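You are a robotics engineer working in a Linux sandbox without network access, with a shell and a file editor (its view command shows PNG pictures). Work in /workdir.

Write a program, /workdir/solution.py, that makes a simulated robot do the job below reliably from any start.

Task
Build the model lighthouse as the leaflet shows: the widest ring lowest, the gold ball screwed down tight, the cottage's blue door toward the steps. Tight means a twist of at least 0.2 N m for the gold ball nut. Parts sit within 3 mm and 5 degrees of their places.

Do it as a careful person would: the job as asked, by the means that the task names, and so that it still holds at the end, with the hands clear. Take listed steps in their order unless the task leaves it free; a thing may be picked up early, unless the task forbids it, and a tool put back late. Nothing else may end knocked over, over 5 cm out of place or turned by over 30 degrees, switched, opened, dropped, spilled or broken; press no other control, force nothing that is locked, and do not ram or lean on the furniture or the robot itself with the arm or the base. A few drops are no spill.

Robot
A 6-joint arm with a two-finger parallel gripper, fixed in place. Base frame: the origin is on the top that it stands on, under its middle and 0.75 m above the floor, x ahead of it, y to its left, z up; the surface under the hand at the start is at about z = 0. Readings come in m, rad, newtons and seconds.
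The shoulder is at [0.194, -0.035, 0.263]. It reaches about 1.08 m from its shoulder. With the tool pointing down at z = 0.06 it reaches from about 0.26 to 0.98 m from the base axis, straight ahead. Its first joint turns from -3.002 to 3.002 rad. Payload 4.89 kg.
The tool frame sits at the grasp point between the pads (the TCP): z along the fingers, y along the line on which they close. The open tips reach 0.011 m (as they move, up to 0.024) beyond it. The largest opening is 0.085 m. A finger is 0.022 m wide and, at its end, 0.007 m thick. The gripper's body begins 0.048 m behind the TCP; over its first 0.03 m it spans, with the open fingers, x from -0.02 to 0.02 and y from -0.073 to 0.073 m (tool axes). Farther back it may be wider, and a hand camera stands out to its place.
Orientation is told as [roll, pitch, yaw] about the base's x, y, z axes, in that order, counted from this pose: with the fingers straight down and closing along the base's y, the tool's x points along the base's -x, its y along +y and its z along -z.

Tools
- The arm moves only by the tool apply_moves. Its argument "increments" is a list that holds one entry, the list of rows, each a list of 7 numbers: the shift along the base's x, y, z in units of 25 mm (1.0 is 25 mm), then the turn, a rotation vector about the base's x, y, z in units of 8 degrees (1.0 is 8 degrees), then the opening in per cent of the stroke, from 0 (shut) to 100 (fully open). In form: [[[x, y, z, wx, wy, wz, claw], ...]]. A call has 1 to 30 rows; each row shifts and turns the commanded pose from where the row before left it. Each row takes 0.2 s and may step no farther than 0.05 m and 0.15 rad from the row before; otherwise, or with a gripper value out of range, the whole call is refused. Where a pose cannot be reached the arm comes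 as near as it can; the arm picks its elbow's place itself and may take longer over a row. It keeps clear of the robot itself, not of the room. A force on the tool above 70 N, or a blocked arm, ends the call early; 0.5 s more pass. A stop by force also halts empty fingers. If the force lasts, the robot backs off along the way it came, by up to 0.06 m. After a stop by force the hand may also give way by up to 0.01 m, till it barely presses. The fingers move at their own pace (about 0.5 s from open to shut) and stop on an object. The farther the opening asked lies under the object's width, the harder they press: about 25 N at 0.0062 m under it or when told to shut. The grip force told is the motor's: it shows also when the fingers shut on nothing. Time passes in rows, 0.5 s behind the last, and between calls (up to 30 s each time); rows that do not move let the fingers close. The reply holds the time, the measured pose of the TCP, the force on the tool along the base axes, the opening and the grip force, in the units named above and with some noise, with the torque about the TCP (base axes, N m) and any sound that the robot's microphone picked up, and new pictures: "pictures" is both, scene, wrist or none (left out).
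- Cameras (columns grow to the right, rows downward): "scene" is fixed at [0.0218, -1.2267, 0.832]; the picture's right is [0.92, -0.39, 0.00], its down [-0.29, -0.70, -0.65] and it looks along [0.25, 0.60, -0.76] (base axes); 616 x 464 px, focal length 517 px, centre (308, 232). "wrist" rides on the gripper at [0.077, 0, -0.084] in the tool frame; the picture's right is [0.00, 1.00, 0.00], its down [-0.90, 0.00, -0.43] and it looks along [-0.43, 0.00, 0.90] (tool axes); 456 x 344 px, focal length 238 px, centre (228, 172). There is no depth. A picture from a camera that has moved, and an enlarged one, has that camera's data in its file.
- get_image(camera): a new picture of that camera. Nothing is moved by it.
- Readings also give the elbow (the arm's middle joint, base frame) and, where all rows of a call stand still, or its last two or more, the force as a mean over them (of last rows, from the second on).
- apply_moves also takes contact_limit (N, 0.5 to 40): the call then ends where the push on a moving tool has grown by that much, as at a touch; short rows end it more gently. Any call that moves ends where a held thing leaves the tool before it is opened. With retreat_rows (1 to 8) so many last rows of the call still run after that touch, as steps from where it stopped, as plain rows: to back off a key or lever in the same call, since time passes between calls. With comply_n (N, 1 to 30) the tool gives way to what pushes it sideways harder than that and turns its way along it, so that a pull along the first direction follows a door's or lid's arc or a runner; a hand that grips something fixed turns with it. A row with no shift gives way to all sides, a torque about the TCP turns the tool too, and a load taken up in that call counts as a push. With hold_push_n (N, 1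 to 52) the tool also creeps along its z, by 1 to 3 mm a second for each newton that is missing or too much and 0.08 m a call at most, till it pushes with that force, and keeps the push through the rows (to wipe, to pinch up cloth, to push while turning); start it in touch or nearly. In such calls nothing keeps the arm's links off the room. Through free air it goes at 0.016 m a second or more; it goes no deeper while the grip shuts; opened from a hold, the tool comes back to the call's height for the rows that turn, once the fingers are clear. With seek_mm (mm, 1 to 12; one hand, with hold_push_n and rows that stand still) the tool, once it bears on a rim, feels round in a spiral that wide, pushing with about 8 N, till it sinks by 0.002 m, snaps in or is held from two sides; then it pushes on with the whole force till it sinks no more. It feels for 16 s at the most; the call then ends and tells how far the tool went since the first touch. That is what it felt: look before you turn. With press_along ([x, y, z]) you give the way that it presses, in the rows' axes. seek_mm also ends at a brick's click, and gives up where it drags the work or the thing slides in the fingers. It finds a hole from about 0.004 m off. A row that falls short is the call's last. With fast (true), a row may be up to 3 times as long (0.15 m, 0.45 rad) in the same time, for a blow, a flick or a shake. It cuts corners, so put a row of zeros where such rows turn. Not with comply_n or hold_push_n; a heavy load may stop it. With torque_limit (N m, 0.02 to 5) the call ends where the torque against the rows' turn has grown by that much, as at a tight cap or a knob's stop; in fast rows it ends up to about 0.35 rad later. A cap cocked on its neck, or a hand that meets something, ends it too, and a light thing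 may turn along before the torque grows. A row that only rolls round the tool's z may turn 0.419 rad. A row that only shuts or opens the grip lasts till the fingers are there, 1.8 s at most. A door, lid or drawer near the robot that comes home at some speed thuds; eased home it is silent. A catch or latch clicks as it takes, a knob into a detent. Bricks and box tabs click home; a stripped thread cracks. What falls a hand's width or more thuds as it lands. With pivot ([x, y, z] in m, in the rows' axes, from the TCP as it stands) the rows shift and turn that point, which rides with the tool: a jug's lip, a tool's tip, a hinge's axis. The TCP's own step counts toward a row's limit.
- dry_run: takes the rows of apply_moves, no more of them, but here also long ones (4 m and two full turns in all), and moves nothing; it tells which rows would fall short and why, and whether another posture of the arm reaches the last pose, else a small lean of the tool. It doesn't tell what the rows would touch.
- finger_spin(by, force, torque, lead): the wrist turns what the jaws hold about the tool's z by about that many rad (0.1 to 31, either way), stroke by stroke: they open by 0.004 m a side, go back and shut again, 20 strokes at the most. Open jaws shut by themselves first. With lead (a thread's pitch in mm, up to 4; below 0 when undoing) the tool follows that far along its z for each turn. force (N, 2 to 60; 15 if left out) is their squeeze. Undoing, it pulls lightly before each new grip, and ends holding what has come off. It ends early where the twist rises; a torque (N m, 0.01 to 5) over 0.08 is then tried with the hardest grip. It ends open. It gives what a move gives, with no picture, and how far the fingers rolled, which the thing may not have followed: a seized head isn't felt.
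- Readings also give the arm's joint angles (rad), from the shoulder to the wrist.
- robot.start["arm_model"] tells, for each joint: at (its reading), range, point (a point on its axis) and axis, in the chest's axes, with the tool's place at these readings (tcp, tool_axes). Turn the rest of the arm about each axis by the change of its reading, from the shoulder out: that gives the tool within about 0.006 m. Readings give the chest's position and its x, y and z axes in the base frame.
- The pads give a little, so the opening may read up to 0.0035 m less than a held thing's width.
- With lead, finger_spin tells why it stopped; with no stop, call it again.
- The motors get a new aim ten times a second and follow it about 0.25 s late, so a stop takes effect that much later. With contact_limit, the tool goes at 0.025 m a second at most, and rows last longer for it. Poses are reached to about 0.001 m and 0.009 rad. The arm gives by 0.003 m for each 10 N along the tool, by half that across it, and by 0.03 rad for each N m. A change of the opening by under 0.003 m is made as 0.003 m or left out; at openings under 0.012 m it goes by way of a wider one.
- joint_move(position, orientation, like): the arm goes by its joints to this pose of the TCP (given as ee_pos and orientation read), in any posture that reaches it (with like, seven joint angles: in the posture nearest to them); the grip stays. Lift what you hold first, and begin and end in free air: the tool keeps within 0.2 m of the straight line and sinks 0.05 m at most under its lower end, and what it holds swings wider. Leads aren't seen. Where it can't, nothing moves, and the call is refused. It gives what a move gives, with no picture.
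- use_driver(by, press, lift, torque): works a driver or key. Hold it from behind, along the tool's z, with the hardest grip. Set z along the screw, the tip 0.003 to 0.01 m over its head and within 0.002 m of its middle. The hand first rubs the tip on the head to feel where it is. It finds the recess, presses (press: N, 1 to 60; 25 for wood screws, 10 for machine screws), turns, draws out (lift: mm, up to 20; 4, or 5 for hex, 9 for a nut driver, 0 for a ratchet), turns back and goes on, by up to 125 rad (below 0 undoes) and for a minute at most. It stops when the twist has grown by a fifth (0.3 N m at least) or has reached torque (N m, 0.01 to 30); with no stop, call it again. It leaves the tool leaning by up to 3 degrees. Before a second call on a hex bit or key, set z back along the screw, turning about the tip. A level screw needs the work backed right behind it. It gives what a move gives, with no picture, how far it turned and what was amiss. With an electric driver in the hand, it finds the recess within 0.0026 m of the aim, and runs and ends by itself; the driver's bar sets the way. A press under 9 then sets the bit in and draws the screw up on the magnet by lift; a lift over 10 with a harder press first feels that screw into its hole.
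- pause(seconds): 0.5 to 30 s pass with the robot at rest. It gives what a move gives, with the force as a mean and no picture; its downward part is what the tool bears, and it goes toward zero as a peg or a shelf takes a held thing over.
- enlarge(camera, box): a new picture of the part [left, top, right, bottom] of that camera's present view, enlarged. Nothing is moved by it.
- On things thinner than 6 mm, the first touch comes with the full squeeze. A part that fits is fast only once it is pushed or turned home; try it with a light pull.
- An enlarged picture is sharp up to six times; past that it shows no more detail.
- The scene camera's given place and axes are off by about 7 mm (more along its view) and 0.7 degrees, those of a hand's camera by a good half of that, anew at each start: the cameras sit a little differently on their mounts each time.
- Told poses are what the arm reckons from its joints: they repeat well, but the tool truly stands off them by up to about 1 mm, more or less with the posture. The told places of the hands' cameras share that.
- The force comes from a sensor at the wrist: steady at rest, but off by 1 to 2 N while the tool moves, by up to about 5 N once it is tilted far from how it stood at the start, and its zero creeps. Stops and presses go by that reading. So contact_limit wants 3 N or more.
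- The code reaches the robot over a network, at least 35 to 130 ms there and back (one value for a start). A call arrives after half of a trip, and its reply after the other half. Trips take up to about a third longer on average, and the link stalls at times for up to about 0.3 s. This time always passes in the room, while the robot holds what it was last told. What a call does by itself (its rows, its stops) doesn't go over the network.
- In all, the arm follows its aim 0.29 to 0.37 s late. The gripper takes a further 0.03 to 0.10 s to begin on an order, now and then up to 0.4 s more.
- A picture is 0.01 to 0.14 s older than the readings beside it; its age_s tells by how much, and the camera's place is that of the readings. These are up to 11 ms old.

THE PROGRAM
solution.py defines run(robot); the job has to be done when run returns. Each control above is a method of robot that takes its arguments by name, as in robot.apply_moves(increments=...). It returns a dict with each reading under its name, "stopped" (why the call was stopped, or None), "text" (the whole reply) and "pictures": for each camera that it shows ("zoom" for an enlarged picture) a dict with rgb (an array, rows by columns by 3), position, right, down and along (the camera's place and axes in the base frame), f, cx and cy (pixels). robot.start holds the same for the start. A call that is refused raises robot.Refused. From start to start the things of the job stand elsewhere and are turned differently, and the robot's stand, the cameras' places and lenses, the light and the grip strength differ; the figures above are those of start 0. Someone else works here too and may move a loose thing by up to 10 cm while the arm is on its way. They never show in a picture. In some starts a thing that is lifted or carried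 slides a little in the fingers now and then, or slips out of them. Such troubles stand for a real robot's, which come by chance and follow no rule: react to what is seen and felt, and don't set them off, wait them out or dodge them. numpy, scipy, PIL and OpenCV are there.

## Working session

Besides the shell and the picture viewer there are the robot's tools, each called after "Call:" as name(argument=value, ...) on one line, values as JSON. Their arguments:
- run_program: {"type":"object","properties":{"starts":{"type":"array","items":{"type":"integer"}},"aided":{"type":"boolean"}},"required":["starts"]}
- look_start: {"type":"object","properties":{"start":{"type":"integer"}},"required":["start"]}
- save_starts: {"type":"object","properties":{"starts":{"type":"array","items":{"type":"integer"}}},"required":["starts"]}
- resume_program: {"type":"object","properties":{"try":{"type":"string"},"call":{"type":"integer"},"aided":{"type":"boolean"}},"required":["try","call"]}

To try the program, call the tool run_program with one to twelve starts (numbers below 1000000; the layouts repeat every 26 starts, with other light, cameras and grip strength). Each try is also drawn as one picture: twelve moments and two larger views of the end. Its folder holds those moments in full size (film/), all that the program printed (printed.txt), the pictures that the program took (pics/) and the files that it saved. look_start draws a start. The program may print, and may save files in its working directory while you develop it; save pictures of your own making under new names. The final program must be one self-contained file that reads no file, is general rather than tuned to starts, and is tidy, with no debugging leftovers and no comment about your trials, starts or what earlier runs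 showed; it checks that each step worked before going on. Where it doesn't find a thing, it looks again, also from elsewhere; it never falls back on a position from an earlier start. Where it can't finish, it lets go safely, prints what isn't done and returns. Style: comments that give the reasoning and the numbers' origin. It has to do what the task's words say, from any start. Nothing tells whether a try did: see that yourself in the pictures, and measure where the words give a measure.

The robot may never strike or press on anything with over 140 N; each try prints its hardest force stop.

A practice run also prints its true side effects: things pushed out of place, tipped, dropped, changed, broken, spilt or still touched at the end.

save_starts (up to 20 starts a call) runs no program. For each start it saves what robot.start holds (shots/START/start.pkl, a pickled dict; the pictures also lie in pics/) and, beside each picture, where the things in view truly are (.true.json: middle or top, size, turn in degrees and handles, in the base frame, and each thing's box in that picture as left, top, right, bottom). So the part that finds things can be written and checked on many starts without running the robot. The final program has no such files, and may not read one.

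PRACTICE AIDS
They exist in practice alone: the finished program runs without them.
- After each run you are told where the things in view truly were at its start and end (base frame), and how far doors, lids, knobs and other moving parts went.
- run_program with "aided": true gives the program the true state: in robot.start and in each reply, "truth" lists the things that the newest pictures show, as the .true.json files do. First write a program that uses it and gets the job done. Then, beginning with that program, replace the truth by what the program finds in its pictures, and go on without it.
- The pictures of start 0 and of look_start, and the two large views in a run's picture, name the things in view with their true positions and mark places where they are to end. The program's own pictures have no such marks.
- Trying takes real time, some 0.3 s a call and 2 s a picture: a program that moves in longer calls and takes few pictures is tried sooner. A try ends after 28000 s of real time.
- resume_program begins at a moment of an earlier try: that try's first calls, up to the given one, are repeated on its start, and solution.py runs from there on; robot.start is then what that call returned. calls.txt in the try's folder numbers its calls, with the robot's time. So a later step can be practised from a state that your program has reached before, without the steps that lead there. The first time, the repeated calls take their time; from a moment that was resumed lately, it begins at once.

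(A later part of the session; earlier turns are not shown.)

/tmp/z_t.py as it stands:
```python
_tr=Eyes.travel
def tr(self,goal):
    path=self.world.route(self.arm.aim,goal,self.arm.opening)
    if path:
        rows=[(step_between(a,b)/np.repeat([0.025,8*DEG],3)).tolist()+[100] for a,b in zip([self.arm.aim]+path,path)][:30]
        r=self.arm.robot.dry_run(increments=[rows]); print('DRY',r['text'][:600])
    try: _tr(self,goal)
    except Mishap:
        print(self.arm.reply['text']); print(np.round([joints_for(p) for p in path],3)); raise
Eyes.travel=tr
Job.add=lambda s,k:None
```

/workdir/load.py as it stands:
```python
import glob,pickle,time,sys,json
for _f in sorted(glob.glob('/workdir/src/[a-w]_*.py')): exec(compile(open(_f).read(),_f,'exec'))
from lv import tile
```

```bash
cd /workdir && cat src/k_job.py src/y_dev.py src/z_t.py src/z_aid.py
```

```text
# ----------------------------------------------------------------------------
# The job
# ----------------------------------------------------------------------------

def note(*words):
    print(*words)


def mm(v):
    return np.round(np.asarray(v) * 1e3, 1).tolist()


PLINTH_ALONE = Shape(PLINTH)
OVERHEAD = 0.03     # a part is carried in this far above what guides it


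def entry_of(kind):
    """How far above its seat a part first meets what guides it: the plinth, the walls or the rod."""
    return {COTTAGE: 7.5 * MM, COTTAGE_ROOF: 6 * MM}.get(kind, ROD_TOP * MM - kind.seat[2, 3])


class Job:
    def __init__(self, robot):
        self.robot = robot
        self.arm, self.world = Arm(robot), World()
        self.eyes = Eyes(self.arm, self.world)
        self.first_sight = None     # the held part as the camera saw it, and as it truly was, when gripped
        self.width = None

    # -- looking ---------------------------------------------------------------

    def calibrate(self):
        """Find how the hand's camera truly sits, from the rock seen with the hand turned five ways."""
        world, eyes = self.world, self.eyes
        middle, plinth, tip = apply(world.rock, np.array([(45, -15, 30), (*PLINTH_AT, 30), (0, 0, ROD_TOP - 8)]) * MM)
        outward = heading(middle - SHOULDER)
        whole, close = [], []
        for turned, lean, distance in ((-120, 0, 0.36), (-60, 25, 0.22), (0, -15, 0.36), (60, 0, 0.22), (120, 15, 0.36)):
            rots = [pointing(outward + (turned + a) * DEG, (lean + b) * DEG) for a in (0, -20, 20) for b in (0, -10, 10)]
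            eyes.stand_for(middle if distance > 0.3 else plinth, distance, 0.06, [ROCK], from_the_side([], 62 * DEG), rots)
            close.append(eyes.zoom(plinth, 0.08, [ROCK]))
            if distance > 0.3:
                whole.append(eyes.zoom(middle, 0.24, [ROCK]))
                close.append(eyes.zoom(tip, 0.06, [ROCK]))
        found = fit(ROCK.shape, world.rock, whole, 12 * MM, FLAT, 0.8 * MM, eyes.mount)
        found = fit(ROCK_MARKS, found.pose, close, 2.5 * MM, FLAT, mount=eyes.mount)
        note("calibrated", round(found.score, 2), mm(eyes.mount.error), mm(found.shifts))
        world.rock = found.pose

    def inspect(self, kind):
        """Look at a loose part from above and from the side. Returns the views."""
        world = self.world
        for attempt in range(3):
            if kind not in world.loose:
                self.search_for(kind)
            spot = middle_of(kind, world.loose[kind])
            size = 2 * kind.shape.radius + 0.03
            views = [self.eyes.look(spot, size, [kind], from_above)]
            side = None
            if kind is COTTAGE:
                side = heading(world.loose[kind][:3, 1] * np.sign(world.loose[kind][:3, 1] @ (SHOULDER - spot)))
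            views.append(self.eyes.look(spot, size, [kind], from_the_side([direction_of(views[0], spot)], azimuth=side)))
            found = find_pose(kind, spot, views, 15 * MM, world.floors(spot))
            note("inspect", kind, round(found.score, 2), mm(middle_of(kind, found.pose)), "tilt", round(angle(found.pose[:3, 2], UP) / DEG, 1), mm(found.shifts[0]))
            if found.score > 0.35:
                world.loose[kind] = squared_up(kind, found.pose)
                if kind is COTTAGE:
                    self.find_door(views)
                return views
            del world.loose[kind]
        raise Mishap(f"the {kind} is not found")

    def find_door(self, views):
        """Turn the cottage's pose so that its door is on the -y side."""
        where = self.world.loose[COTTAGE]
        grid = np.array(box(np.linspace(-2.5, 2.5, 4), (-19,), np.linspace(4, 12, 5))) * MM
        blues = []
        for spin in HALF_ROUND:
            points, blue = apply(where @ spin, grid), []
            for view in views:
                if direction_of(view, points[0]) @ -(where @ spin)[:3, 1] > 0.3:
                    r, g, b = view.colours(view.project(points)).mean(0)
                    blue.append(float((b - r) / (b + r)))
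            blues.append(max(blue, default=None))
        note("door", blues)
        door = [k for k in (0, 1) if blues[k] is not None and blues[k] > 0.2]
        back = [k for k in (0, 1) if blues[k] is not None and blues[k] <= 0.2]
        self.world.loose[COTTAGE] = where @ HALF_ROUND[door[0] if door else 1 - back[0]]

    def see_in_hand(self):
        """The held part's pose in the tool's frame, as one picture gives it."""
        kind, inside = self.world.held
        tool, where = self.arm.tool, self.arm.tool @ inside
        view = self.eyes.zoom(middle_of(kind, where), 2 * kind.shape.radius + 0.025, [kind])
        tilt = 1 * DEG if kind is NUT else 3 * DEG
        spread = np.array([3 * MM] * 3 + [tilt] * 3)
        found = fit(kind.shape, where, [view], 1.5 * MM, spread)
        if self.first_sight:
            # A slide goes down or out along the fingers, and may turn the part about the grip.
            starts = [shifted(where, far * way) for far in (3 * MM, 6 * MM, 10 * MM) for way in (-UP, tool[:3, 2])]
            if found.score < 0.8 * self.first_sight[2]:
                pivot = middle_of(kind, where)
                starts += [pose(None, pivot) @ pose(turn(a * DEG * tool[:3, 1])) @ pose(None, -pivot) @ start
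                           for a in (-10, 10) for start in (where, starts[0], starts[2])]
            for start in starts if found.score < 0.97 * self.first_sight[2] else []:
                other = fit(kind.shape, start, [view], 2.5 * MM, spread)
                if other.score > found.score + 0.02:
                    found = other
        return inverse(tool) @ found.pose, found.score

    def check_hold(self):
        """Make sure that the part is still held, and follow it if it has slid. Returns how far it slid."""
        kind, inside = self.world.held
        if self.arm.opening < self.arm.asked_opening + 1.5 * MM:
            self.world.held = None
            raise Mishap(f"the {kind} has slipped out")
        seen, score = self.see_in_hand()
        seen_first, true_first, first_score = self.first_sight
        # One picture tells depth only to a millimetre or two, so the change since the grip is used.
        now = seen @ inverse(seen_first) @ true_first
        change = middle_of(kind, now) - middle_of(kind, inside)
        depth = unit(middle_of(kind, inside) - CAMERA_AT)
        across = change - (change @ depth) * depth
        turned = angle(now[:3, 2], inside[:3, 2])
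        note("  hold", round(score, 2), mm(change), "across", mm(np.linalg.norm(across)), "turned", round(turned / DEG, 1), "opening", self.arm.opening)
        if np.linalg.norm(across) < 0.7 * MM and abs(change @ depth) < 2.5 * MM and turned < 2 * DEG:
            return 0.0
        self.world.held = (kind, now)
        return float(np.linalg.norm(change))

    # -- handling --------------------------------------------------------------

    def take(self, kind, grip, stance, views):
        arm, world = self.arm, self.world
        planned = world.loose[kind]
        arm.open_to(stance.opening)
        self.eyes.travel(shifted(stance.tool, LIFT * UP))
        spot = middle_of(kind, planned)
        view = self.eyes.zoom(spot, 2 * kind.shape.radius + 0.03, [kind])
        alone = fit(kind.shape, planned, [view], 1.5 * MM, np.array([0.7 * MM] * 3 + [0.5 * DEG] * 3))
        found = polish(kind, planned, views + [view], 1.0 * MM, world.floors(spot))
        note("  before", round(alone.score, 2), round(alone.seen, 2), round(found.score, 2), mm(middle_of(kind, found.latest) - spot), round(gap(found.pose, planned)[1] / DEG, 1))
        if alone.score < 0.25 and alone.seen > 0.3:
            raise Mishap(f"the {kind} has moved")
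        where = found.latest
        tool = shifted(stance.tool, middle_of(kind, where) - spot)
        if arm.line(shifted(tool, 12 * MM * UP), 0.08, rest=0) or arm.line(tool, contact_limit=6):
            note("  met", mm(arm.tool[:3, 3] - tool[:3, 3]), arm.reply["stopped"])
            if arm.tool[2, 3] > tool[2, 3] + 1.5 * MM:
                arm.line(shifted(tool, LIFT * UP))
                raise Mishap(f"the fingers met something beside the {kind}")
        arm.open_to(grip.width - 10 * MM)
        note("  shut", arm.opening, round(grip.width, 4), arm.reply["grip_force"], arm.reply["ft_force"], mm(arm.tool[:3, 3] - tool[:3, 3]))
        if abs(arm.opening - grip.width + 1.5 * MM) > 3 * MM:
            arm.open_to(stance.opening)
            arm.line(shifted(tool, LIFT * UP))
            raise Mishap(f"the fingers missed the {kind}")
        inside = inverse(arm.tool) @ where
        inside[1, 3] -= middle_of(kind, inside)[1]      # the fingers centre it
        world.held, self.width, self.first_sight = (kind, inside), arm.opening, None
        del world.loose[kind]
        seen, score = self.see_in_hand()
        change = middle_of(kind, seen) - middle_of(kind, inside)
        depth = unit(middle_of(kind, inside) - CAMERA_AT)
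        note("  first", round(score, 2), mm(change), "depth", mm(change @ depth), np.round(step_between(inside, seen)[3:] / DEG, 1))
        true = shifted(seen, -np.clip(change @ depth, -3 * MM, 3 * MM) * depth)
        if gap(seen, inside)[1] < 3 * DEG:
            true = shifted(inside, middle_of(kind, true) - middle_of(kind, inside))
        world.held, self.first_sight = (kind, true), (seen, true, score)
        arm.line(shifted(arm.aim, LIFT * UP))
        self.check_hold()

    def stance_for(self, goals, rise):
        kind, inside = self.world.held
        stance = best_stance(self.world, goals @ inverse(inside), self.width, rise, self.world.hulls(), leaving=True)
        if stance.tool is None:
            raise Mishap(f"the {kind} cannot be put down as it is held")
        return stance

    def sight(self, shape, where, size, rot, subjects):
        """Fit the shape in a view from each side, with the hand turned as it will be for the work."""
        point = apply(where, shape.middle)
        views = [self.eyes.look(point, size, subjects, along(side * rot[:, 1]), 0.16, [rot]) for side in (-1, 1)]
        found = fit(shape, where, views, 4 * MM, np.array([0.004, 0.004, 0.001, 1e-4, 1e-4, 0.05]))
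        note("  sight", round(found.score, 2), round(found.seen, 2), mm(apply(found.pose, shape.middle) - point), round(gap(found.pose, where)[1] / DEG, 2), mm(found.shifts[0]))
        if found.score < 0.4:
            raise Mishap("the rock is not where it was")
        return found.pose

    def let_go(self, opening):
        arm = self.arm
        arm.open_to(opening)
        self.world.held = None
        arm.line(shifted(arm.aim, -BACK_OFF * arm.aim[:3, 2]))

    def lower(self, kind, seat_height):
        """Lower the held part to its seat, feeling round wherever it catches. Returns what is left to go."""
        arm = self.arm

        def left():
            return (arm.tool @ self.world.held[1])[2, 3] - seat_height

        idle = 0
        while idle < 3:
            before = left()
            stopped = arm.line(shifted(arm.aim, -(left() + 2 * MM) * UP), contact_limit=5)
            note("  down", bool(stopped), "left", mm(left()), mm(arm.tool[:2, 3] - self.where_to[:2, 3]), arm.reply["ft_force"], arm.opening)
            if left() < 2 * MM:
                break
            stopped = arm.feel_down(3 + idle)
            note("  seek", (stopped or "")[18:70], "left", mm(left()), mm(arm.tool[:2, 3] - self.where_to[:2, 3]), arm.reply["ft_force"], arm.opening, arm.reply["time"])
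            idle = idle + 1 if before - left() < 3 * MM else 0
        return left()

    def fit_on(self, kind):
        arm, world = self.arm, self.world
        entry = entry_of(kind)
        stance = self.stance_for(world.seat(kind) @ kind.alike, entry + OVERHEAD)
        spin = inverse(world.seat(kind)) @ stance.tool @ world.held[1]
        rot = stance.tool[:3, :3]
        if kind is COTTAGE:
            seat = self.sight(PLINTH_ALONE, world.rock, 0.08, rot, [ROCK]) @ kind.seat
        elif kind is COTTAGE_ROOF:
            seat = self.sight(COTTAGE.shape, world.seat(COTTAGE), 0.09, rot, [COTTAGE]) @ inverse(COTTAGE.seat) @ kind.seat
        else:
            seat = self.sight(ROD_END, world.rock, 0.05, rot, [ROCK]) @ kind.seat
        seat = seat @ spin
        self.eyes.travel(shifted(seat @ inverse(world.held[1]), (entry + OVERHEAD) * UP))
        self.check_hold()
        for _ in range(3):
            self.where_to = seat @ inverse(world.held[1])
            arm.line(shifted(self.where_to, (entry + 7 * MM) * UP))
            if not self.check_hold():
                break
        if kind is NUT:
            arm.line(shifted(self.where_to, 2 * MM * UP), contact_limit=4)
            note("  down", mm(arm.tool[:3, 3] - self.where_to[:3, 3]))
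            self.screw()
        else:
            self.lower(kind, seat[2, 3])
        self.let_go(stance.opening)
        world.built.append(kind)
        view = self.eyes.zoom(middle_of(kind, seat), 2 * kind.shape.radius + 0.03, [kind])
        found = fit(kind.shape, seat, [view], 2 * MM, np.array([1 * MM] * 2 + [3 * MM] + [2 * DEG] * 3))
        note("  seated", round(found.score, 2), round(found.seen, 2), mm(found.pose[:3, 3] - seat[:3, 3]), round(gap(found.pose, seat)[1] / DEG, 1))

    def screw(self):
        for _ in range(5):
            reply = self.robot.finger_spin(by=31, force=20, torque=0.35, lead=1.25)
            self.arm.read(reply)
            note("  spin", mm(self.arm.tool[:3, 3] - self.where_to[:3, 3]), reply["text"].split("\n")[-3:], reply["time"])
            if reply["stopped"]:
                break

    def restage(self, kind, views):
        """Set the part down on a bare spot, in a way from which it can go to its seat."""
        world = self.world
        where = world.loose[kind]
        lying = -where[2, :3] if angle(where[:3, 2], UP) > 40 * DEG else -UP
        for spot in free_spots(world, where[:3, 3])[:1]:
            rests = [kind.rests[0]] + [r for r in kind.rests if abs(r[2]) < 0.5 and lying[2] > 0.5] + [
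                kind.rests[np.argmax(kind.rests[:, 2] * lying[2] + np.hypot(*kind.rests[:, :2].T) * np.hypot(*lying[:2]))]]
            for rest in rests:
                goals = resting_poses(kind, rest, spot)
                plan = plan_move(world, kind, goals, LIFT, kind.grips)
                if plan:
                    g = plan[0]
                    note("restage", kind, mm(spot), rest, "lean", round(np.arctan2(-g.tool[2, 0], -g.tool[2, 2]) / DEG), "tip", mm(apply(g.tool, [0, 0, fingertip(g.width)])), "flaw", round(g.flaw, 2), round(plan[1].cost, 2))
                    self.take(kind, *plan, views)
                    stance = self.stance_for(goals, LIFT)
                    self.eyes.travel(shifted(stance.tool, LIFT * UP))
                    self.check_hold()
                    self.arm.line(shifted(stance.tool, 10 * MM * UP), rest=0)
                    self.arm.line(shifted(stance.tool, -3 * MM * UP), contact_limit=3)
                    note("  set down", mm(self.arm.tool[:3, 3] - stance.tool[:3, 3]), self.arm.reply["ft_force"])
                    world.loose[kind] = stance.tool @ world.held[1]
                    self.let_go(stance.opening)
                    return
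        raise Mishap(f"there is no way to grip the {kind}")

    def fetch(self, kind):
        world = self.world
        for _ in range(4):
            views = self.inspect(kind)
            grips = [g for g in kind.grips if kind is not NUT or g.tool[2, 2] < -0.999]
            plan = plan_move(world, kind, world.seat(kind) @ kind.alike, entry_of(kind) + OVERHEAD, grips)
            if plan:
                g = plan[0]
                note("plan", kind, "lean", round(np.arctan2(-g.tool[2, 0], -g.tool[2, 2]) / DEG), "tip", mm(apply(g.tool, [0, 0, fingertip(g.width)])), "flaw", round(g.flaw, 2), round(plan[1].cost, 2))
                return self.take(kind, *plan, views)
            self.restage(kind, views)
        raise Mishap(f"the {kind} could not be brought into reach")

    def add(self, kind):
        for _ in range(4):
            try:
                if not self.world.held:
                    self.fetch(kind)
                return self.fit_on(kind)
            except Mishap as mishap:
                note("MISHAP", mishap, "call", self.robot.n)
                if self.world.held and self.arm.opening < self.arm.asked_opening + 1.5 * MM:
                    self.world.held = None
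                if "left the tool" in str(mishap):
                    self.world.held = None
                if "moved" in str(mishap):
                    del self.world.loose[kind]
        raise Mishap(f"the {kind} could not be fitted")

    def build(self):
        self.survey()
        self.calibrate()
        for kind in PARTS:
            self.add(kind)
        self.eyes.travel(self.world.raised(self.arm.aim, 0.33))


def run(robot):
    Job(robot).build()


# ---- development hooks (not part of the final program) ----
import pickle, traceback, sys
NAMES={'widest white tower ring':RINGS[0],'wide red tower ring':RINGS[1],'middle white tower ring':RINGS[2],'narrow red tower ring':RINGS[3],'narrowest white tower ring':RINGS[4],'gallery':GALLERY,'yellow lens':LENS,'lantern glass':GLASS,'round red roof':ROUND_ROOF,'white cottage':COTTAGE,'cottage roof':COTTAGE_ROOF,'gold ball nut':NUT}
LOG=[]; CALLS=[]; TRUTH={}; JOB=[]
class Spy:
    def __init__(s,robot):
        s.r=robot; s.start=robot.start; s.Refused=robot.Refused; s.n=0; s.see(robot.start)
    def see(s,r):
        for t in r.get('truth') or []:
            o=TRUTH.get(t['name']); k=NAMES.get(t['name'])
            if o and np.linalg.norm(np.subtract(o['centre'],t['centre']))>0.003 and not(k and JOB and (k in JOB[0].world.built or (JOB[0].world.held and JOB[0].world.held[0] is k))):
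                print('   #%d TRUTH moved'%s.n,t['name'],o['centre'],'->',t['centre'],'yaw',o.get('yaw'),t.get('yaw'),'tilt',t.get('tilt'))
            TRUTH[t['name']]=t
    def __getattr__(s,name):
        def call(**kw):
            r=getattr(s.r,name)(**kw); s.see(r); s.n+=1
            CALLS.append((s.n,name,kw,{k:v for k,v in r.items() if k not in('pictures','truth')}))
            if r.get('stopped') and not any(w in r['stopped'] for w in('as much as was asked','sank','twist')): print('   #%d'%s.n,r['stopped'])
            if 'heard' in r['text']: print('   #%d'%s.n,[l for l in r['text'].split('\n') if 'heard' in l])
            for cam,p in (r.get('pictures') or {}).items():
                J=JOB[0]; W=J.world; f=sys._getframe(1); st=[]
                while f and len(st)<5: st.append(f.f_code.co_name); f=f.f_back
                import cv2
                LOG.append(dict(n=s.n,cam=kw.get('camera'),zoom=cam=='zoom',stack=st,pic={**p,'rgb':cv2.imencode('.png',np.asarray(p['rgb']))[1]},tool=J.arm.tool.copy(),opening=J.arm.opening,mount=J.eyes.mount.error.copy(),truth=r.get('truth'),
                    rock=W.rock,loose={k.name:v.copy() for k,v in W.loose.items()},built=[k.name for k in W.built],held=W.held and (W.held[0].name,W.held[1].copy()),boards=list(W.boards),leaflet=W.leaflet,kind=CUR[0]))
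            return r
        return call
CUR=[None]
_add=Job.add
def add(self,kind):
    CUR[0]=kind.name; print('==',kind,'call',self.robot.n,'t',self.arm.reply['time']); return _add(self,kind)
Job.add=add
_run=run
def run(robot):
    spy=Spy(robot); init=Job.__init__
    def init2(self,r): JOB[:]=[self]; init(self,r)
    Job.__init__=init2
    try: _run(spy)
    except Exception: print(traceback.format_exc())
    finally:
        Job.__init__=init
        pickle.dump(dict(log=LOG,calls=CALLS,start=robot.start),open('log.pkl','wb')); print('END call',spy.n,'t',JOB[0].arm.reply['time'])
def unwind(self):
    q=joints_for(self.arm.tool)
    if q[0]<JOINT_LOW[0]+0.02:
        q[0]=JOINT_LOW[0]+0.02; self.arm.follow(joint_path(self.arm.aim,skeleton(q)[0]))
def build(self):
    W=self.world; E=self.eyes; unwind(self)
    sc=View(self.robot.start['pictures']['scene'],Mount()); mid=sc.on_level(sc.centre,0)
    out=unit((mid-SHOULDER)*[1,1,0])
    E.travel(W.raised(self.arm.aim,0.42))
    def survey():
        for d,s in ((-0.2,1),(0.08,1),(0.08,-1),(-0.2,-1)):
            rot=pointing(heading(out)+s*np.pi/2)
            E.travel(W.raised(pose(rot,mid+d*out+0.5*UP-rot@CAMERA_AT),0.4)); E.whole()
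    survey()
    self.robot.get_image(camera='scene')
    W.rock=tpose(TRUTH['grey model rock'])@pose(None,[-0.044,0.0176,0])
    from_truth(self,PARTS)
    W.boards=[tpose(t) for n,t in TRUTH.items() if 'board' in n]
    if 'lighthouse leaflet' not in TRUTH:
        h=TRUTH['mosquito mat heater']; TRUTH['lighthouse leaflet']=dict(yaw=h['yaw'],centre=np.array(h['centre'])+turn(UP*(h['yaw']+90)*DEG)@[0.012,-0.265,0])
    t=TRUTH['lighthouse leaflet']; c=np.array(t['centre'])
    W.leaflet=pose(turn(UP*(t['yaw']+90)*DEG),[*c[:2],0])@pose(None,[-0.0965,0,0]); W.draw_border()
    self.calibrate()
    pickle.dump(dict(TRUTH),open("truth.pkl","wb"))
    def scan(b):
        E.stand_for(b[:3,3],0.33,0.2,PARTS,from_above); v=E.whole(PARTS)
        for k,p in W.loose.items():
            if np.linalg.norm(p[:2,3]-b[:2,3])<0.26: CUR[0]=k.name; E.zoom(middle_of(k,p),0.11,PARTS)
    for b in W.boards: scan(b)
    def inspect(kind):
        spot = middle_of(kind, W.loose[kind]); CUR[0]=kind.name
        size = 2 * kind.shape.radius + 0.03
        views = [self.eyes.look(spot, size, [kind], from_above)]
        views.append(self.eyes.look(spot, size, [kind], from_the_side([direction_of(views[0], spot)])))
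        if kind is NUT: self.eyes.look(spot, size, [kind], from_the_side([direction_of(v, spot) for v in views]))
    for n,k in NAMES.items():
        if k in (NUT,LENS,GLASS) or TRUTH[n]['tilt']>4:
            try: inspect(k)
            except Mishap as m: print(k,m)
Job.build=build
note=lambda *a:None

def tpose(t): return pose(turn(UP*t['yaw']*DEG),[*t['centre'][:2],0])
def from_truth(self,kinds):
    W=self.world
    for n,k in NAMES.items():
        if k in kinds and n in TRUTH:
            t=TRUTH[n]; W.loose[k]=k.resting(turn(UP*t['yaw']*DEG),np.array(t['centre']),0.008 if t['tilt']<40 else 0)
def aided_survey(self):
    W=self.world
    sc=View(self.robot.start['pictures']['scene'],Mount()); mid=sc.on_level(sc.centre,0)
    print('aim',mid, TRUTH['grey model rock']['centre'])
    W.rock=tpose(TRUTH['grey model rock'])@pose(None,[-0.044,0.0176,0])
    out=unit((mid-SHOULDER)*[1,1,0]); side=np.cross(UP,out); dist=np.linalg.norm((mid-SHOULDER)[:2])
    self.eyes.travel(W.raised(self.arm.aim,0.45))
    self.robot.get_image(camera='scene')
    for dr,ds in ((-0.25,0),(-0.02,-0.15),(-0.02,0.15),(0.18,0)):
        p=mid+dr*out+ds*side
        rot=pointing(heading(out),-10*DEG if dr<0.1 else 10*DEG)
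        T=W.raised(pose(rot,p+0.40*UP-rot@[0.077,0,0]-(0.12*out if dr>0.1 else 0)),0.4)
        self.eyes.travel(T); self.eyes.whole()
        for b in ((0,0,228,172),(228,0,456,172),(114,120,342,292)): self.robot.enlarge(camera='wrist',box=list(b))
    self.robot.get_image(camera='scene')
    from_truth(self,PARTS)
    W.boards=[tpose(t) for n,t in TRUTH.items() if 'board' in n]
    t=TRUTH['lighthouse leaflet']; print(t); c=np.array(t['centre'])
    best=max((pose(turn(UP*(t['yaw']*DEG+a*np.pi/2)),[*c[:2],0]) for a in range(4)),key=lambda P:P[:3,0]@(c-W.rock[:3,3])*(1 if abs(P[:3,1]@unit(W.boards[0][:3,3]-W.boards[1][:3,3]))>0.7 else 0))
    W.leaflet=best@pose(None,[-0.0965,0,0]); print('leaflet',W.leaflet[:3,3],heading(W.leaflet[:3,0])/DEG,len(W.loose),len(W.boards))
    L=W.leaflet
    def strange(p):
        q=apply(inverse(L),p)
        return np.minimum.reduce([0.21-q[:,0],np.maximum(np.hypot(q[:,0]-0.012,q[:,1]-0.856)-0.15,q[:,2]-0.42),np.maximum(np.hypot(q[:,0]-0.085,q[:,1]-0.265)-0.06,q[:,2]-0.06),np.maximum(-q[:,1]-0.23,q[:,2]*0-1)*0+np.maximum(q[:,1]+0.25,p[:,2]-0.01)])
    W.strange=strange
Job.survey=aided_survey
def search_for(self,kind):
    self.eyes.travel(self.world.raised(self.arm.aim,0.4)); self.robot.get_image(camera='scene'); self.eyes.whole(); self.arm.open_to(0.085); from_truth(self,[kind])
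Job.search_for=search_for
```

View /workdir/start0/pics/000_scene.png

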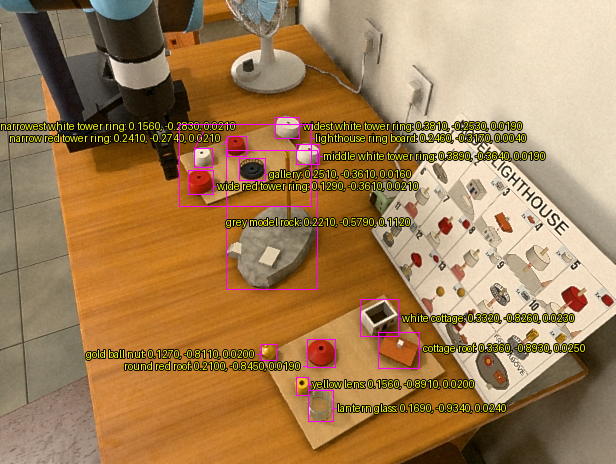

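```bash
cd /workdir && cat ut.py u4.py u14.py t4.py; ls runs | tail -40
```

```text
exec(open('load.py').read())
np.set_printoptions(precision=3,suppress=True,linewidth=170)
K={k.name:k for k in PARTS}
NAMES={'widest white tower ring':RINGS[0],'wide red tower ring':RINGS[1],'middle white tower ring':RINGS[2],'narrow red tower ring':RINGS[3],'narrowest white tower ring':RINGS[4],'gallery':GALLERY,'yellow lens':LENS,'lantern glass':GLASS,'round red roof':ROUND_ROOF,'white cottage':COTTAGE,'cottage roof':COTTAGE_ROOF,'gold ball nut':NUT}
def load(p): return pickle.load(open(glob.glob(f'runs/{p}')[0]+'/log.pkl','rb'))
def world_of(e):
    W=World(); W.rock=e['rock']; W.boards=e['boards']; W.leaflet=e['leaflet']; W.loose={K[n]:p for n,p in e['loose'].items()}; W.built=[K[n] for n in e['built']]
    W.held=e['held'] and (K[e['held'][0]],e['held'][1])
    if W.rock is not None and W.leaflet is not None: W.draw_border()
    return W
def view_of(e,mount=None,subjects=None):
    m=Mount(); m.error=e['mount'].copy() if mount is None else mount
    sc=[h.at(e['tool']).grown(0.7*MM) for h in hand(e['opening']).hulls[:-2]] if e['cam']!='scene' else []
    if subjects is not None: sc+=[h.grown(-MM) for h in world_of(e).hulls(without=[BOARD,LEAFLET,*subjects])]
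    return View({**e['pic'],'rgb':cv2.imdecode(e['pic']['rgb'],1)},m,sc)
def tpose(t): return pose(turn(UP*t['yaw']*DEG),[*t['centre'][:2],0])
def truth_of(s):
    T={}
    for f in glob.glob(f'shots/{s%26}/pics/*.true.json'):
        j=json.load(open(f))
        for t in (j if isinstance(j,list) else j['things']): T[t['name']]=t
    return T
class A: pass
def fake_eyes(L,e,W):
    arm=A(); arm.aim=arm.tool=e['tool']; arm.opening=e['opening']; arm.robot=A(); arm.robot.start=L['start']
    def follow(path): arm.aim=arm.tool=path[-1]; arm.path=path
    arm.follow=follow
    return Eyes(arm,W)
def draw(v,shape,where,col=(0,255,0),im=None):
    im=v.rgb.clip(0,255).astype(np.uint8).copy() if im is None else im
    p,_=shape.edges(apply(inverse(where),v.eye[:3,3]))
    for x,y in v.project(apply(where,p)):
        if 0<=x<im.shape[1]-1 and 0<=y<im.shape[0]-1: im[int(round(y)),int(round(x))]=col
    return im
DATA=sorted((p[5:-10] for p in glob.glob('runs/01[56]_start*/truth.pkl')),key=lambda p:int(p[-2:]))
def truth_in(p): return pickle.load(open(f'runs/{p}/truth.pkl','rb'))
def true_leaflet(T):
    t=T['lighthouse leaflet']; return pose(turn(UP*(t['yaw']+90)*DEG),[*t['centre'][:2],0])@pose(None,[-0.0965,0,0])
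def true_rock(T): return tpose(T['grey model rock'])@pose(None,[-0.044,0.0176,0])
def true_boards(T): return [tpose(t)@pose(turn(UP*np.pi/2*(t['size'][0]<0.2))) for n,t in T.items() if 'board' in n]
exec(open('ut.py').read())
def err(a,b,kind):
    return min((gap(a@al,b) for al in kind.alike),key=lambda g:g[1])*[1e3,1/DEG]
for p in DATA:
    L=load(p); T=truth_in(p); t=time.time()
    views=[view_of(e) for e in L['log'] if 'survey' in e['stack']]
    sc=View(L['start']['pictures']['scene'],Mount()); mid=sc.on_level(sc.centre,0)
    out=[]
    for sign,tr,n in ((ROCK_SIGN,[true_rock(T)],3),(BOARD_SIGN,true_boards(T),3),(LEAFLET_SIGN,[true_leaflet(T)],3)):
        o=[]
        for s,P in itertools.islice(sign.sweep(views,mid),n):
            f=sign.refit(P,views)
            e=min((err(f.pose,q,sign.kind) for q in tr),key=lambda g:g[0])
            o.append('%.2f/%.2f'%(s,f.score)+('*%d,%d'%tuple(e) if e[0]<30 and e[1]<20 else ''))
        out.append(' '.join(o))
    print(p[-2:],' | '.join(out),round(time.time()-t,1),flush=True)
exec(open('ut.py').read())
from multiprocessing import Pool
RN={k.name:n for n,k in NAMES.items()}
def job(p):
    L=load(p); T=truth_in(p); out=[]
    W=World(); W.rock=L['log'][-1]['rock']; W.boards=true_boards(T); W.leaflet=true_leaflet(T); W.draw_border()
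    grey=grey_of(W.rock,[view_of(e) for e in L['log'] if 'calibrate' in e['stack']][1:2])
    C={k:np.array(T[RN[k.name]]['centre']) for k in PARTS}; t0=time.time()
    zooms={K[e['kind']]:e for e in L['log'] if 'scan' in e['stack'] and e['zoom']}
    vis=set()
    for e in L['log']:
        if 'scan' in e['stack'] and not e['zoom']:
            v=view_of(e)
            vis|={k for k in PARTS if v.shows(v.project(around(C[k],[0.04]))).all()}
            for spot,val in unexplained_spots(v,W,grey):
                k=min(PARTS,key=lambda k:np.linalg.norm(C[k]-spot)); d=np.linalg.norm((C[k]-spot)[:2])
                z=view_of(zooms[k]) if d<0.03 else v
                if d>0.03: continue
                r=identify(PARTS,spot,z,W.floors(spot),grey)
                tag='%s d%d v%.3f'%(k.name[:10] if d<0.03 else 'FALSE',d*1e3,val)
                if r:
                    err=np.linalg.norm(middle_of(r[0],r[1].pose)-C[r[0]])
                    tag+=' -> %s %.2f'%('ok' if err<0.012 else 'WRONG '+r[0].name,r[1].score)
                    if r[1].score>0.4: W.loose[r[0]]=r[1].pose
                    if err<0.012 and r[1].score>0.6 and val>0.03: continue
                out.append(tag)
    return '%s n=%d missed %s %.0fs: '%(p[-2:],len(W.loose),[k.name for k in vis if k not in W.loose],time.time()-t0)+'; '.join(out)
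if __name__=='__main__':
    for r in Pool(2).imap(job,DATA): print(r,flush=True)
exec(open('ut.py').read())
def true_world(T):
    W=World()
    W.rock=true_rock(T); W.boards=true_boards(T); W.leaflet=true_leaflet(T)
    for n,k in NAMES.items():
        if n in T:
            t=T[n]; rot=turn(UP*t['yaw']*DEG)
            if t['tilt']>55: rot=rot@turn(EY*np.pi/2)
            W.loose[k]=k.resting(rot,np.array(t['centre']),0.008 if t['centre'][2]>k.height/2+0.003 else 0)
    W.draw_border(); return W
if __name__=='__main__':
  for p in DATA:
    T=truth_in(p); W=true_world(T); fan=apply(W.leaflet,[0.012,0.856,0]); t=time.time(); out=[]
    head=(int(p[-2:])%26,len(W.loose),round(float(W.beyond_border(fan))-0.134,3))
    for k in PARTS:
        if k in W.loose:
            W.loose[k]=squared_up(k,W.loose[k])
            grips=[g for g in k.grips if k is not NUT or g.tool[2,2]<-0.999]
            p=plan_move(W,k,W.seat(k)@k.alike,entry_of(k)+OVERHEAD,grips)
            out.append('--' if p is None else '%d'%round(np.arctan2(-p[0].tool[2,0],-p[0].tool[2,2])/DEG))
            del W.loose[k]
        W.built.append(k)
    print(head,' '.join(out),round(time.time()-t,1),[(NAMES[n].name[:9],T[n]['tilt']) for n in NAMES if T[n]['tilt']>20],{tuple(t['size']) for n,t in T.items() if 'board' in n},flush=True)
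008_start2
009_start27
009_start29
009_start30
009_start38
010_start29
010_start38
011_start38
012_start2
012_start29
012_start38
013_start2
014_start27
014_start29
014_start31
014_start40
015_start52
015_start53
015_start54
015_start55
015_start56
015_start57
015_start58
015_start59
015_start60
015_start61
015_start62
015_start63
016_start55
016_start64
016_start65
016_start66
016_start67
016_start69
016_start70
016_start71
016_start72
016_start73
016_start74
016_start76
```

```bash
cd /workdir && cat sub.py && grep -h "left the tool" runs/*/printed.txt | head -3; grep -h "spin" runs/009_start30/printed.txt | head; grep -h -E "hold|first|seated|before|sight" runs/009_start30/printed.txt | head -90
```

```text
def sub(f,a,b):
    s=open('/workdir/src/'+f).read(); assert s.count(a)==1,(f,a,s.count(a)); open('/workdir/src/'+f,'w').write(s.replace(a,b))
STOP stopped in row 3: the held thing left the tool; the commanded pose is now the measured one
[-0.1  0.1 -0.7] 0.0 stopped in row 3: the held thing left the tool; the commanded pose is now the measured one
   #315 stopped in row 3: the held thing left the tool; the commanded pose is now the measured one
  spin [0.4, -0.1, 9.0] ['fingers rolled: 2.618', 'strokes: 2', 'stopped: the grip shut on nothing'] 596.2
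  before 0.89 1.0 0.94 [0.7, -0.2, 0.7] 0.0
  first 0.82 [-0.2, -0.3, 0.0] depth 0.1 [-0.  -0.4 -0. ]
  hold 0.82 [0.3, 0.1, 0.0] across 0.3 turned 0.2 opening 0.052
  sight 0.69 1.0 [-0.8, 0.5, 1.3] 0.04 [-0.2, 0.3, 1.2]
  hold 0.8 [0.2, -0.2, -0.1] across 0.2 turned 0.2 opening 0.052
  hold 0.82 [0.3, -0.1, -0.1] across 0.2 turned 0.3 opening 0.052
  seated 0.94 0.92 [0.4, -0.3, 0.6] 0.2
  before 0.87 1.0 0.89 [0.1, 0.0, 0.6] 0.0
  first 0.66 [-0.1, -0.5, 0.2] depth 0.2 [-0.1  0.3 -0. ]
  hold 0.74 [-0.1, 0.1, -0.1] across 0.2 turned 0.7 opening 0.058
  sight 0.9 0.89 [-0.4, 1.1, 1.5] 0.09 [0.1, 0.1, 0.0]
  hold 0.85 [0.2, 0.2, -0.3] across 0.2 turned 1.1 opening 0.058
  hold 0.88 [0.4, 0.2, 0.0] across 0.4 turned 1.2 opening 0.058
  seated 0.81 1.0 [0.5, -0.2, 0.7] 0.1
  before 0.81 1.0 0.78 [-0.1, 0.2, 0.1] 0.2
  first 0.8 [-0.4, -0.3, -0.2] depth 0.1 [-0.4  0.4  0.3]
  hold 0.81 [0.1, 0.1, -0.1] across 0.1 turned 0.1 opening 0.0571
  sight 0.73 1.0 [-0.7, 1.5, 1.1] 0.0 [0.2, -0.0, -0.0]
  hold 0.77 [0.3, 0.2, -0.0] across 0.3 turned 0.0 opening 0.0571
  hold 0.79 [0.2, 0.0, -0.3] across 0.1 turned 0.0 opening 0.0571
  seated 0.8 0.96 [0.0, -0.2, 0.5] 0.3
  before 0.84 0.85 0.82 [-0.5, -2.2, -0.7] 0.3
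  first 0.87 [0.7, -0.5, 0.3] depth -0.2 [0.3 0.1 0.3]
  hold 0.85 [-0.3, -0.1, 0.4] across 0.1 turned 1.5 opening 0.052
  sight 0.82 1.0 [-0.7, -0.5, 0.4] 0.0 [0.3, 0.2, 0.1]
  hold 0.85 [-0.3, 0.1, -0.0] across 0.3 turned 0.6 opening 0.052
  hold 0.83 [-0.0, 0.3, -0.1] across 0.3 turned 0.5 opening 0.052
  seated 0.77 0.95 [-0.1, -0.9, 0.3] 1.1
  before 0.82 1.0 0.86 [-0.3, 0.9, -0.2] 0.0
  first 0.85 [0.1, -0.8, -0.1] depth -0.1 [ 0.2  0.4 -0.1]
  hold 0.85 [-0.1, 0.2, -0.4] across 0.4 turned 0.1 opening 0.0473
  sight 0.71 1.0 [-1.0, 1.1, 1.1] 0.0 [0.4, 0.2, 0.0]
  hold 0.77 [0.3, 0.3, -0.2] across 0.3 turned 0.0 opening 0.0473
  hold 0.78 [0.2, -0.0, 0.0] across 0.2 turned 0.0 opening 0.0473
  seated 0.8 0.96 [-0.5, 0.6, 0.4] 0.5
  before 0.82 0.83 0.87 [0.2, -1.6, -0.8] 0.0
  first 0.77 [-0.1, -0.5, 0.2] depth 0.2 [-0.1 -0.  -0. ]
  hold 0.8 [0.5, -0.1, -0.7] across 0.1 turned 0.1 opening 0.0428
  sight 0.87 1.0 [-0.9, -0.4, 1.5] 0.0 [0.3, 0.1, 0.0]
  hold 0.75 [0.3, 0.0, -0.4] across 0.0 turned 0.7 opening 0.0428
  hold 0.74 [0.7, 0.1, -0.5] across 0.3 turned 0.8 opening 0.0428
  seated 0.79 0.67 [-0.3, -0.5, 1.2] 2.1
  before 0.79 0.82 0.87 [-0.3, -1.1, 0.6] 0.0
  first 0.72 [0.2, -0.4, -0.1] depth -0.2 [-0.  -0.2 -0. ]
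  hold 0.74 [0.2, 0.2, -0.4] across 0.2 turned 0.2 opening 0.0384
  sight 0.87 1.0 [-0.9, -0.3, 1.5] 0.0 [0.3, 0.3, 0.1]
  hold 0.69 [-0.0, -0.1, -0.5] across 0.3 turned 0.3 opening 0.0384
  hold 0.67 [-0.3, -0.1, 0.0] across 0.3 turned 0.3 opening 0.0384
  seated 0.78 0.69 [0.0, 0.5, 2.1] 1.7
  before 0.72 1.0 0.74 [0.6, -1.6, 0.1] 0.0
  first 0.65 [0.3, -0.3, 0.0] depth -0.2 [0.1 0.2 0.1]
  hold 0.67 [0.1, -0.2, 0.6] across 0.5 turned 0.4 opening 0.0569
  sight 0.82 1.0 [-0.6, -0.5, 0.5] 0.0 [0.2, 0.2, 0.2]
  hold 0.64 [-0.2, -0.1, 0.4] across 0.2 turned 0.5 opening 0.0569
  hold 0.64 [-0.3, -0.0, 0.3] across 0.1 turned 0.4 opening 0.0569
  seated 0.61 0.94 [0.7, -0.3, 0.7] 0.1
  before 0.92 1.0 0.89 [-1.0, -0.7, 1.2] 0.0
  first 0.83 [0.2, -0.4, 0.4] depth 0.2 [-0.1 -0.2 -0. ]
  hold 0.81 [-0.1, 0.1, 0.2] across 0.1 turned 0.3 opening 0.0199
  sight 0.78 1.0 [-0.9, 0.2, 1.7] 0.0 [0.3, 0.2, 0.1]
  hold 0.79 [0.2, 0.1, 0.1] across 0.3 turned 0.0 opening 0.0199
  hold 0.73 [-0.1, -0.1, -0.3] across 0.3 turned 0.0 opening 0.0199
  seated 0.86 0.93 [0.3, 0.8, 3.6] 0.2
  before 0.48 1.0 0.54 [-0.5, -0.5, 1.1] 0.0
  first 0.47 [0.9, -0.3, -1.3] depth -1.6 [-0.1  0.  -0. ]
  hold 0.51 [0.0, -0.1, 0.0] across 0.1 turned 0.2 opening 0.0376
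  sight 0.72 1.0 [-0.3, -0.2, 1.4] 0.0 [0.2, 0.2, 0.2]
  hold 0.5 [-0.0, -0.1, -0.3] across 0.2 turned 0.2 opening 0.0376
  hold 0.5 [0.2, -0.1, -0.1] across 0.1 turned 0.2 opening 0.0376
  seated 0.37 0.71 [1.5, -1.2, 1.0] 1.1
  before 0.86 1.0 0.86 [-0.4, -0.6, 0.8] 0.0
  first 0.77 [0.3, -0.4, -0.7] depth -0.8 [-0.4 -0.2  0. ]
  before 0.86 1.0 0.86 [-0.3, -0.4, 0.7] 0.0
  first 0.79 [0.2, -0.4, -0.6] depth -0.6 [ 0.2 -0.2  0. ]
  hold 0.83 [0.1, -0.2, 0.3] across 0.3 turned 0.1 opening 0.0473
  sight 0.83 1.0 [1.1, -1.4, 1.3] 0.0 [0.5, 0.2, 0.0]
  hold 0.82 [0.2, -0.1, -0.1] across 0.1 turned 0.1 opening 0.0473
  hold 0.82 [0.3, 0.1, -0.2] across 0.2 turned 0.1 opening 0.0473
  seated 0.72 0.95 [0.4, -0.2, 1.4] 0.3
  before 0.65 1.0 0.49 [0.1, -0.5, 0.1] 16.6
  first 0.73 [1.6, -0.9, -3.7] depth -3.9 [-1.2 -2.1  0.7]
  hold 0.72 [-1.0, 0.3, 2.8] across 0.9 turned 4.1 opening 0.0252
  sight 0.77 0.78 [1.7, -0.9, 2.4] 0.0 [-0.1, 0.1, 0.3]
  hold 0.71 [0.2, -0.3, -1.5] across 0.8 turned 2.2 opening 0.0252
  hold 0.71 [-0.1, -0.4, 0.3] across 0.4 turned 2.4 opening 0.0252
  hold 0.71 [-0.3, 0.1, 0.0] across 0.2 turned 1.5 opening 0.0252
  seated 0.22 0.93 [2.4, 1.9, -5.1] 1.0
```

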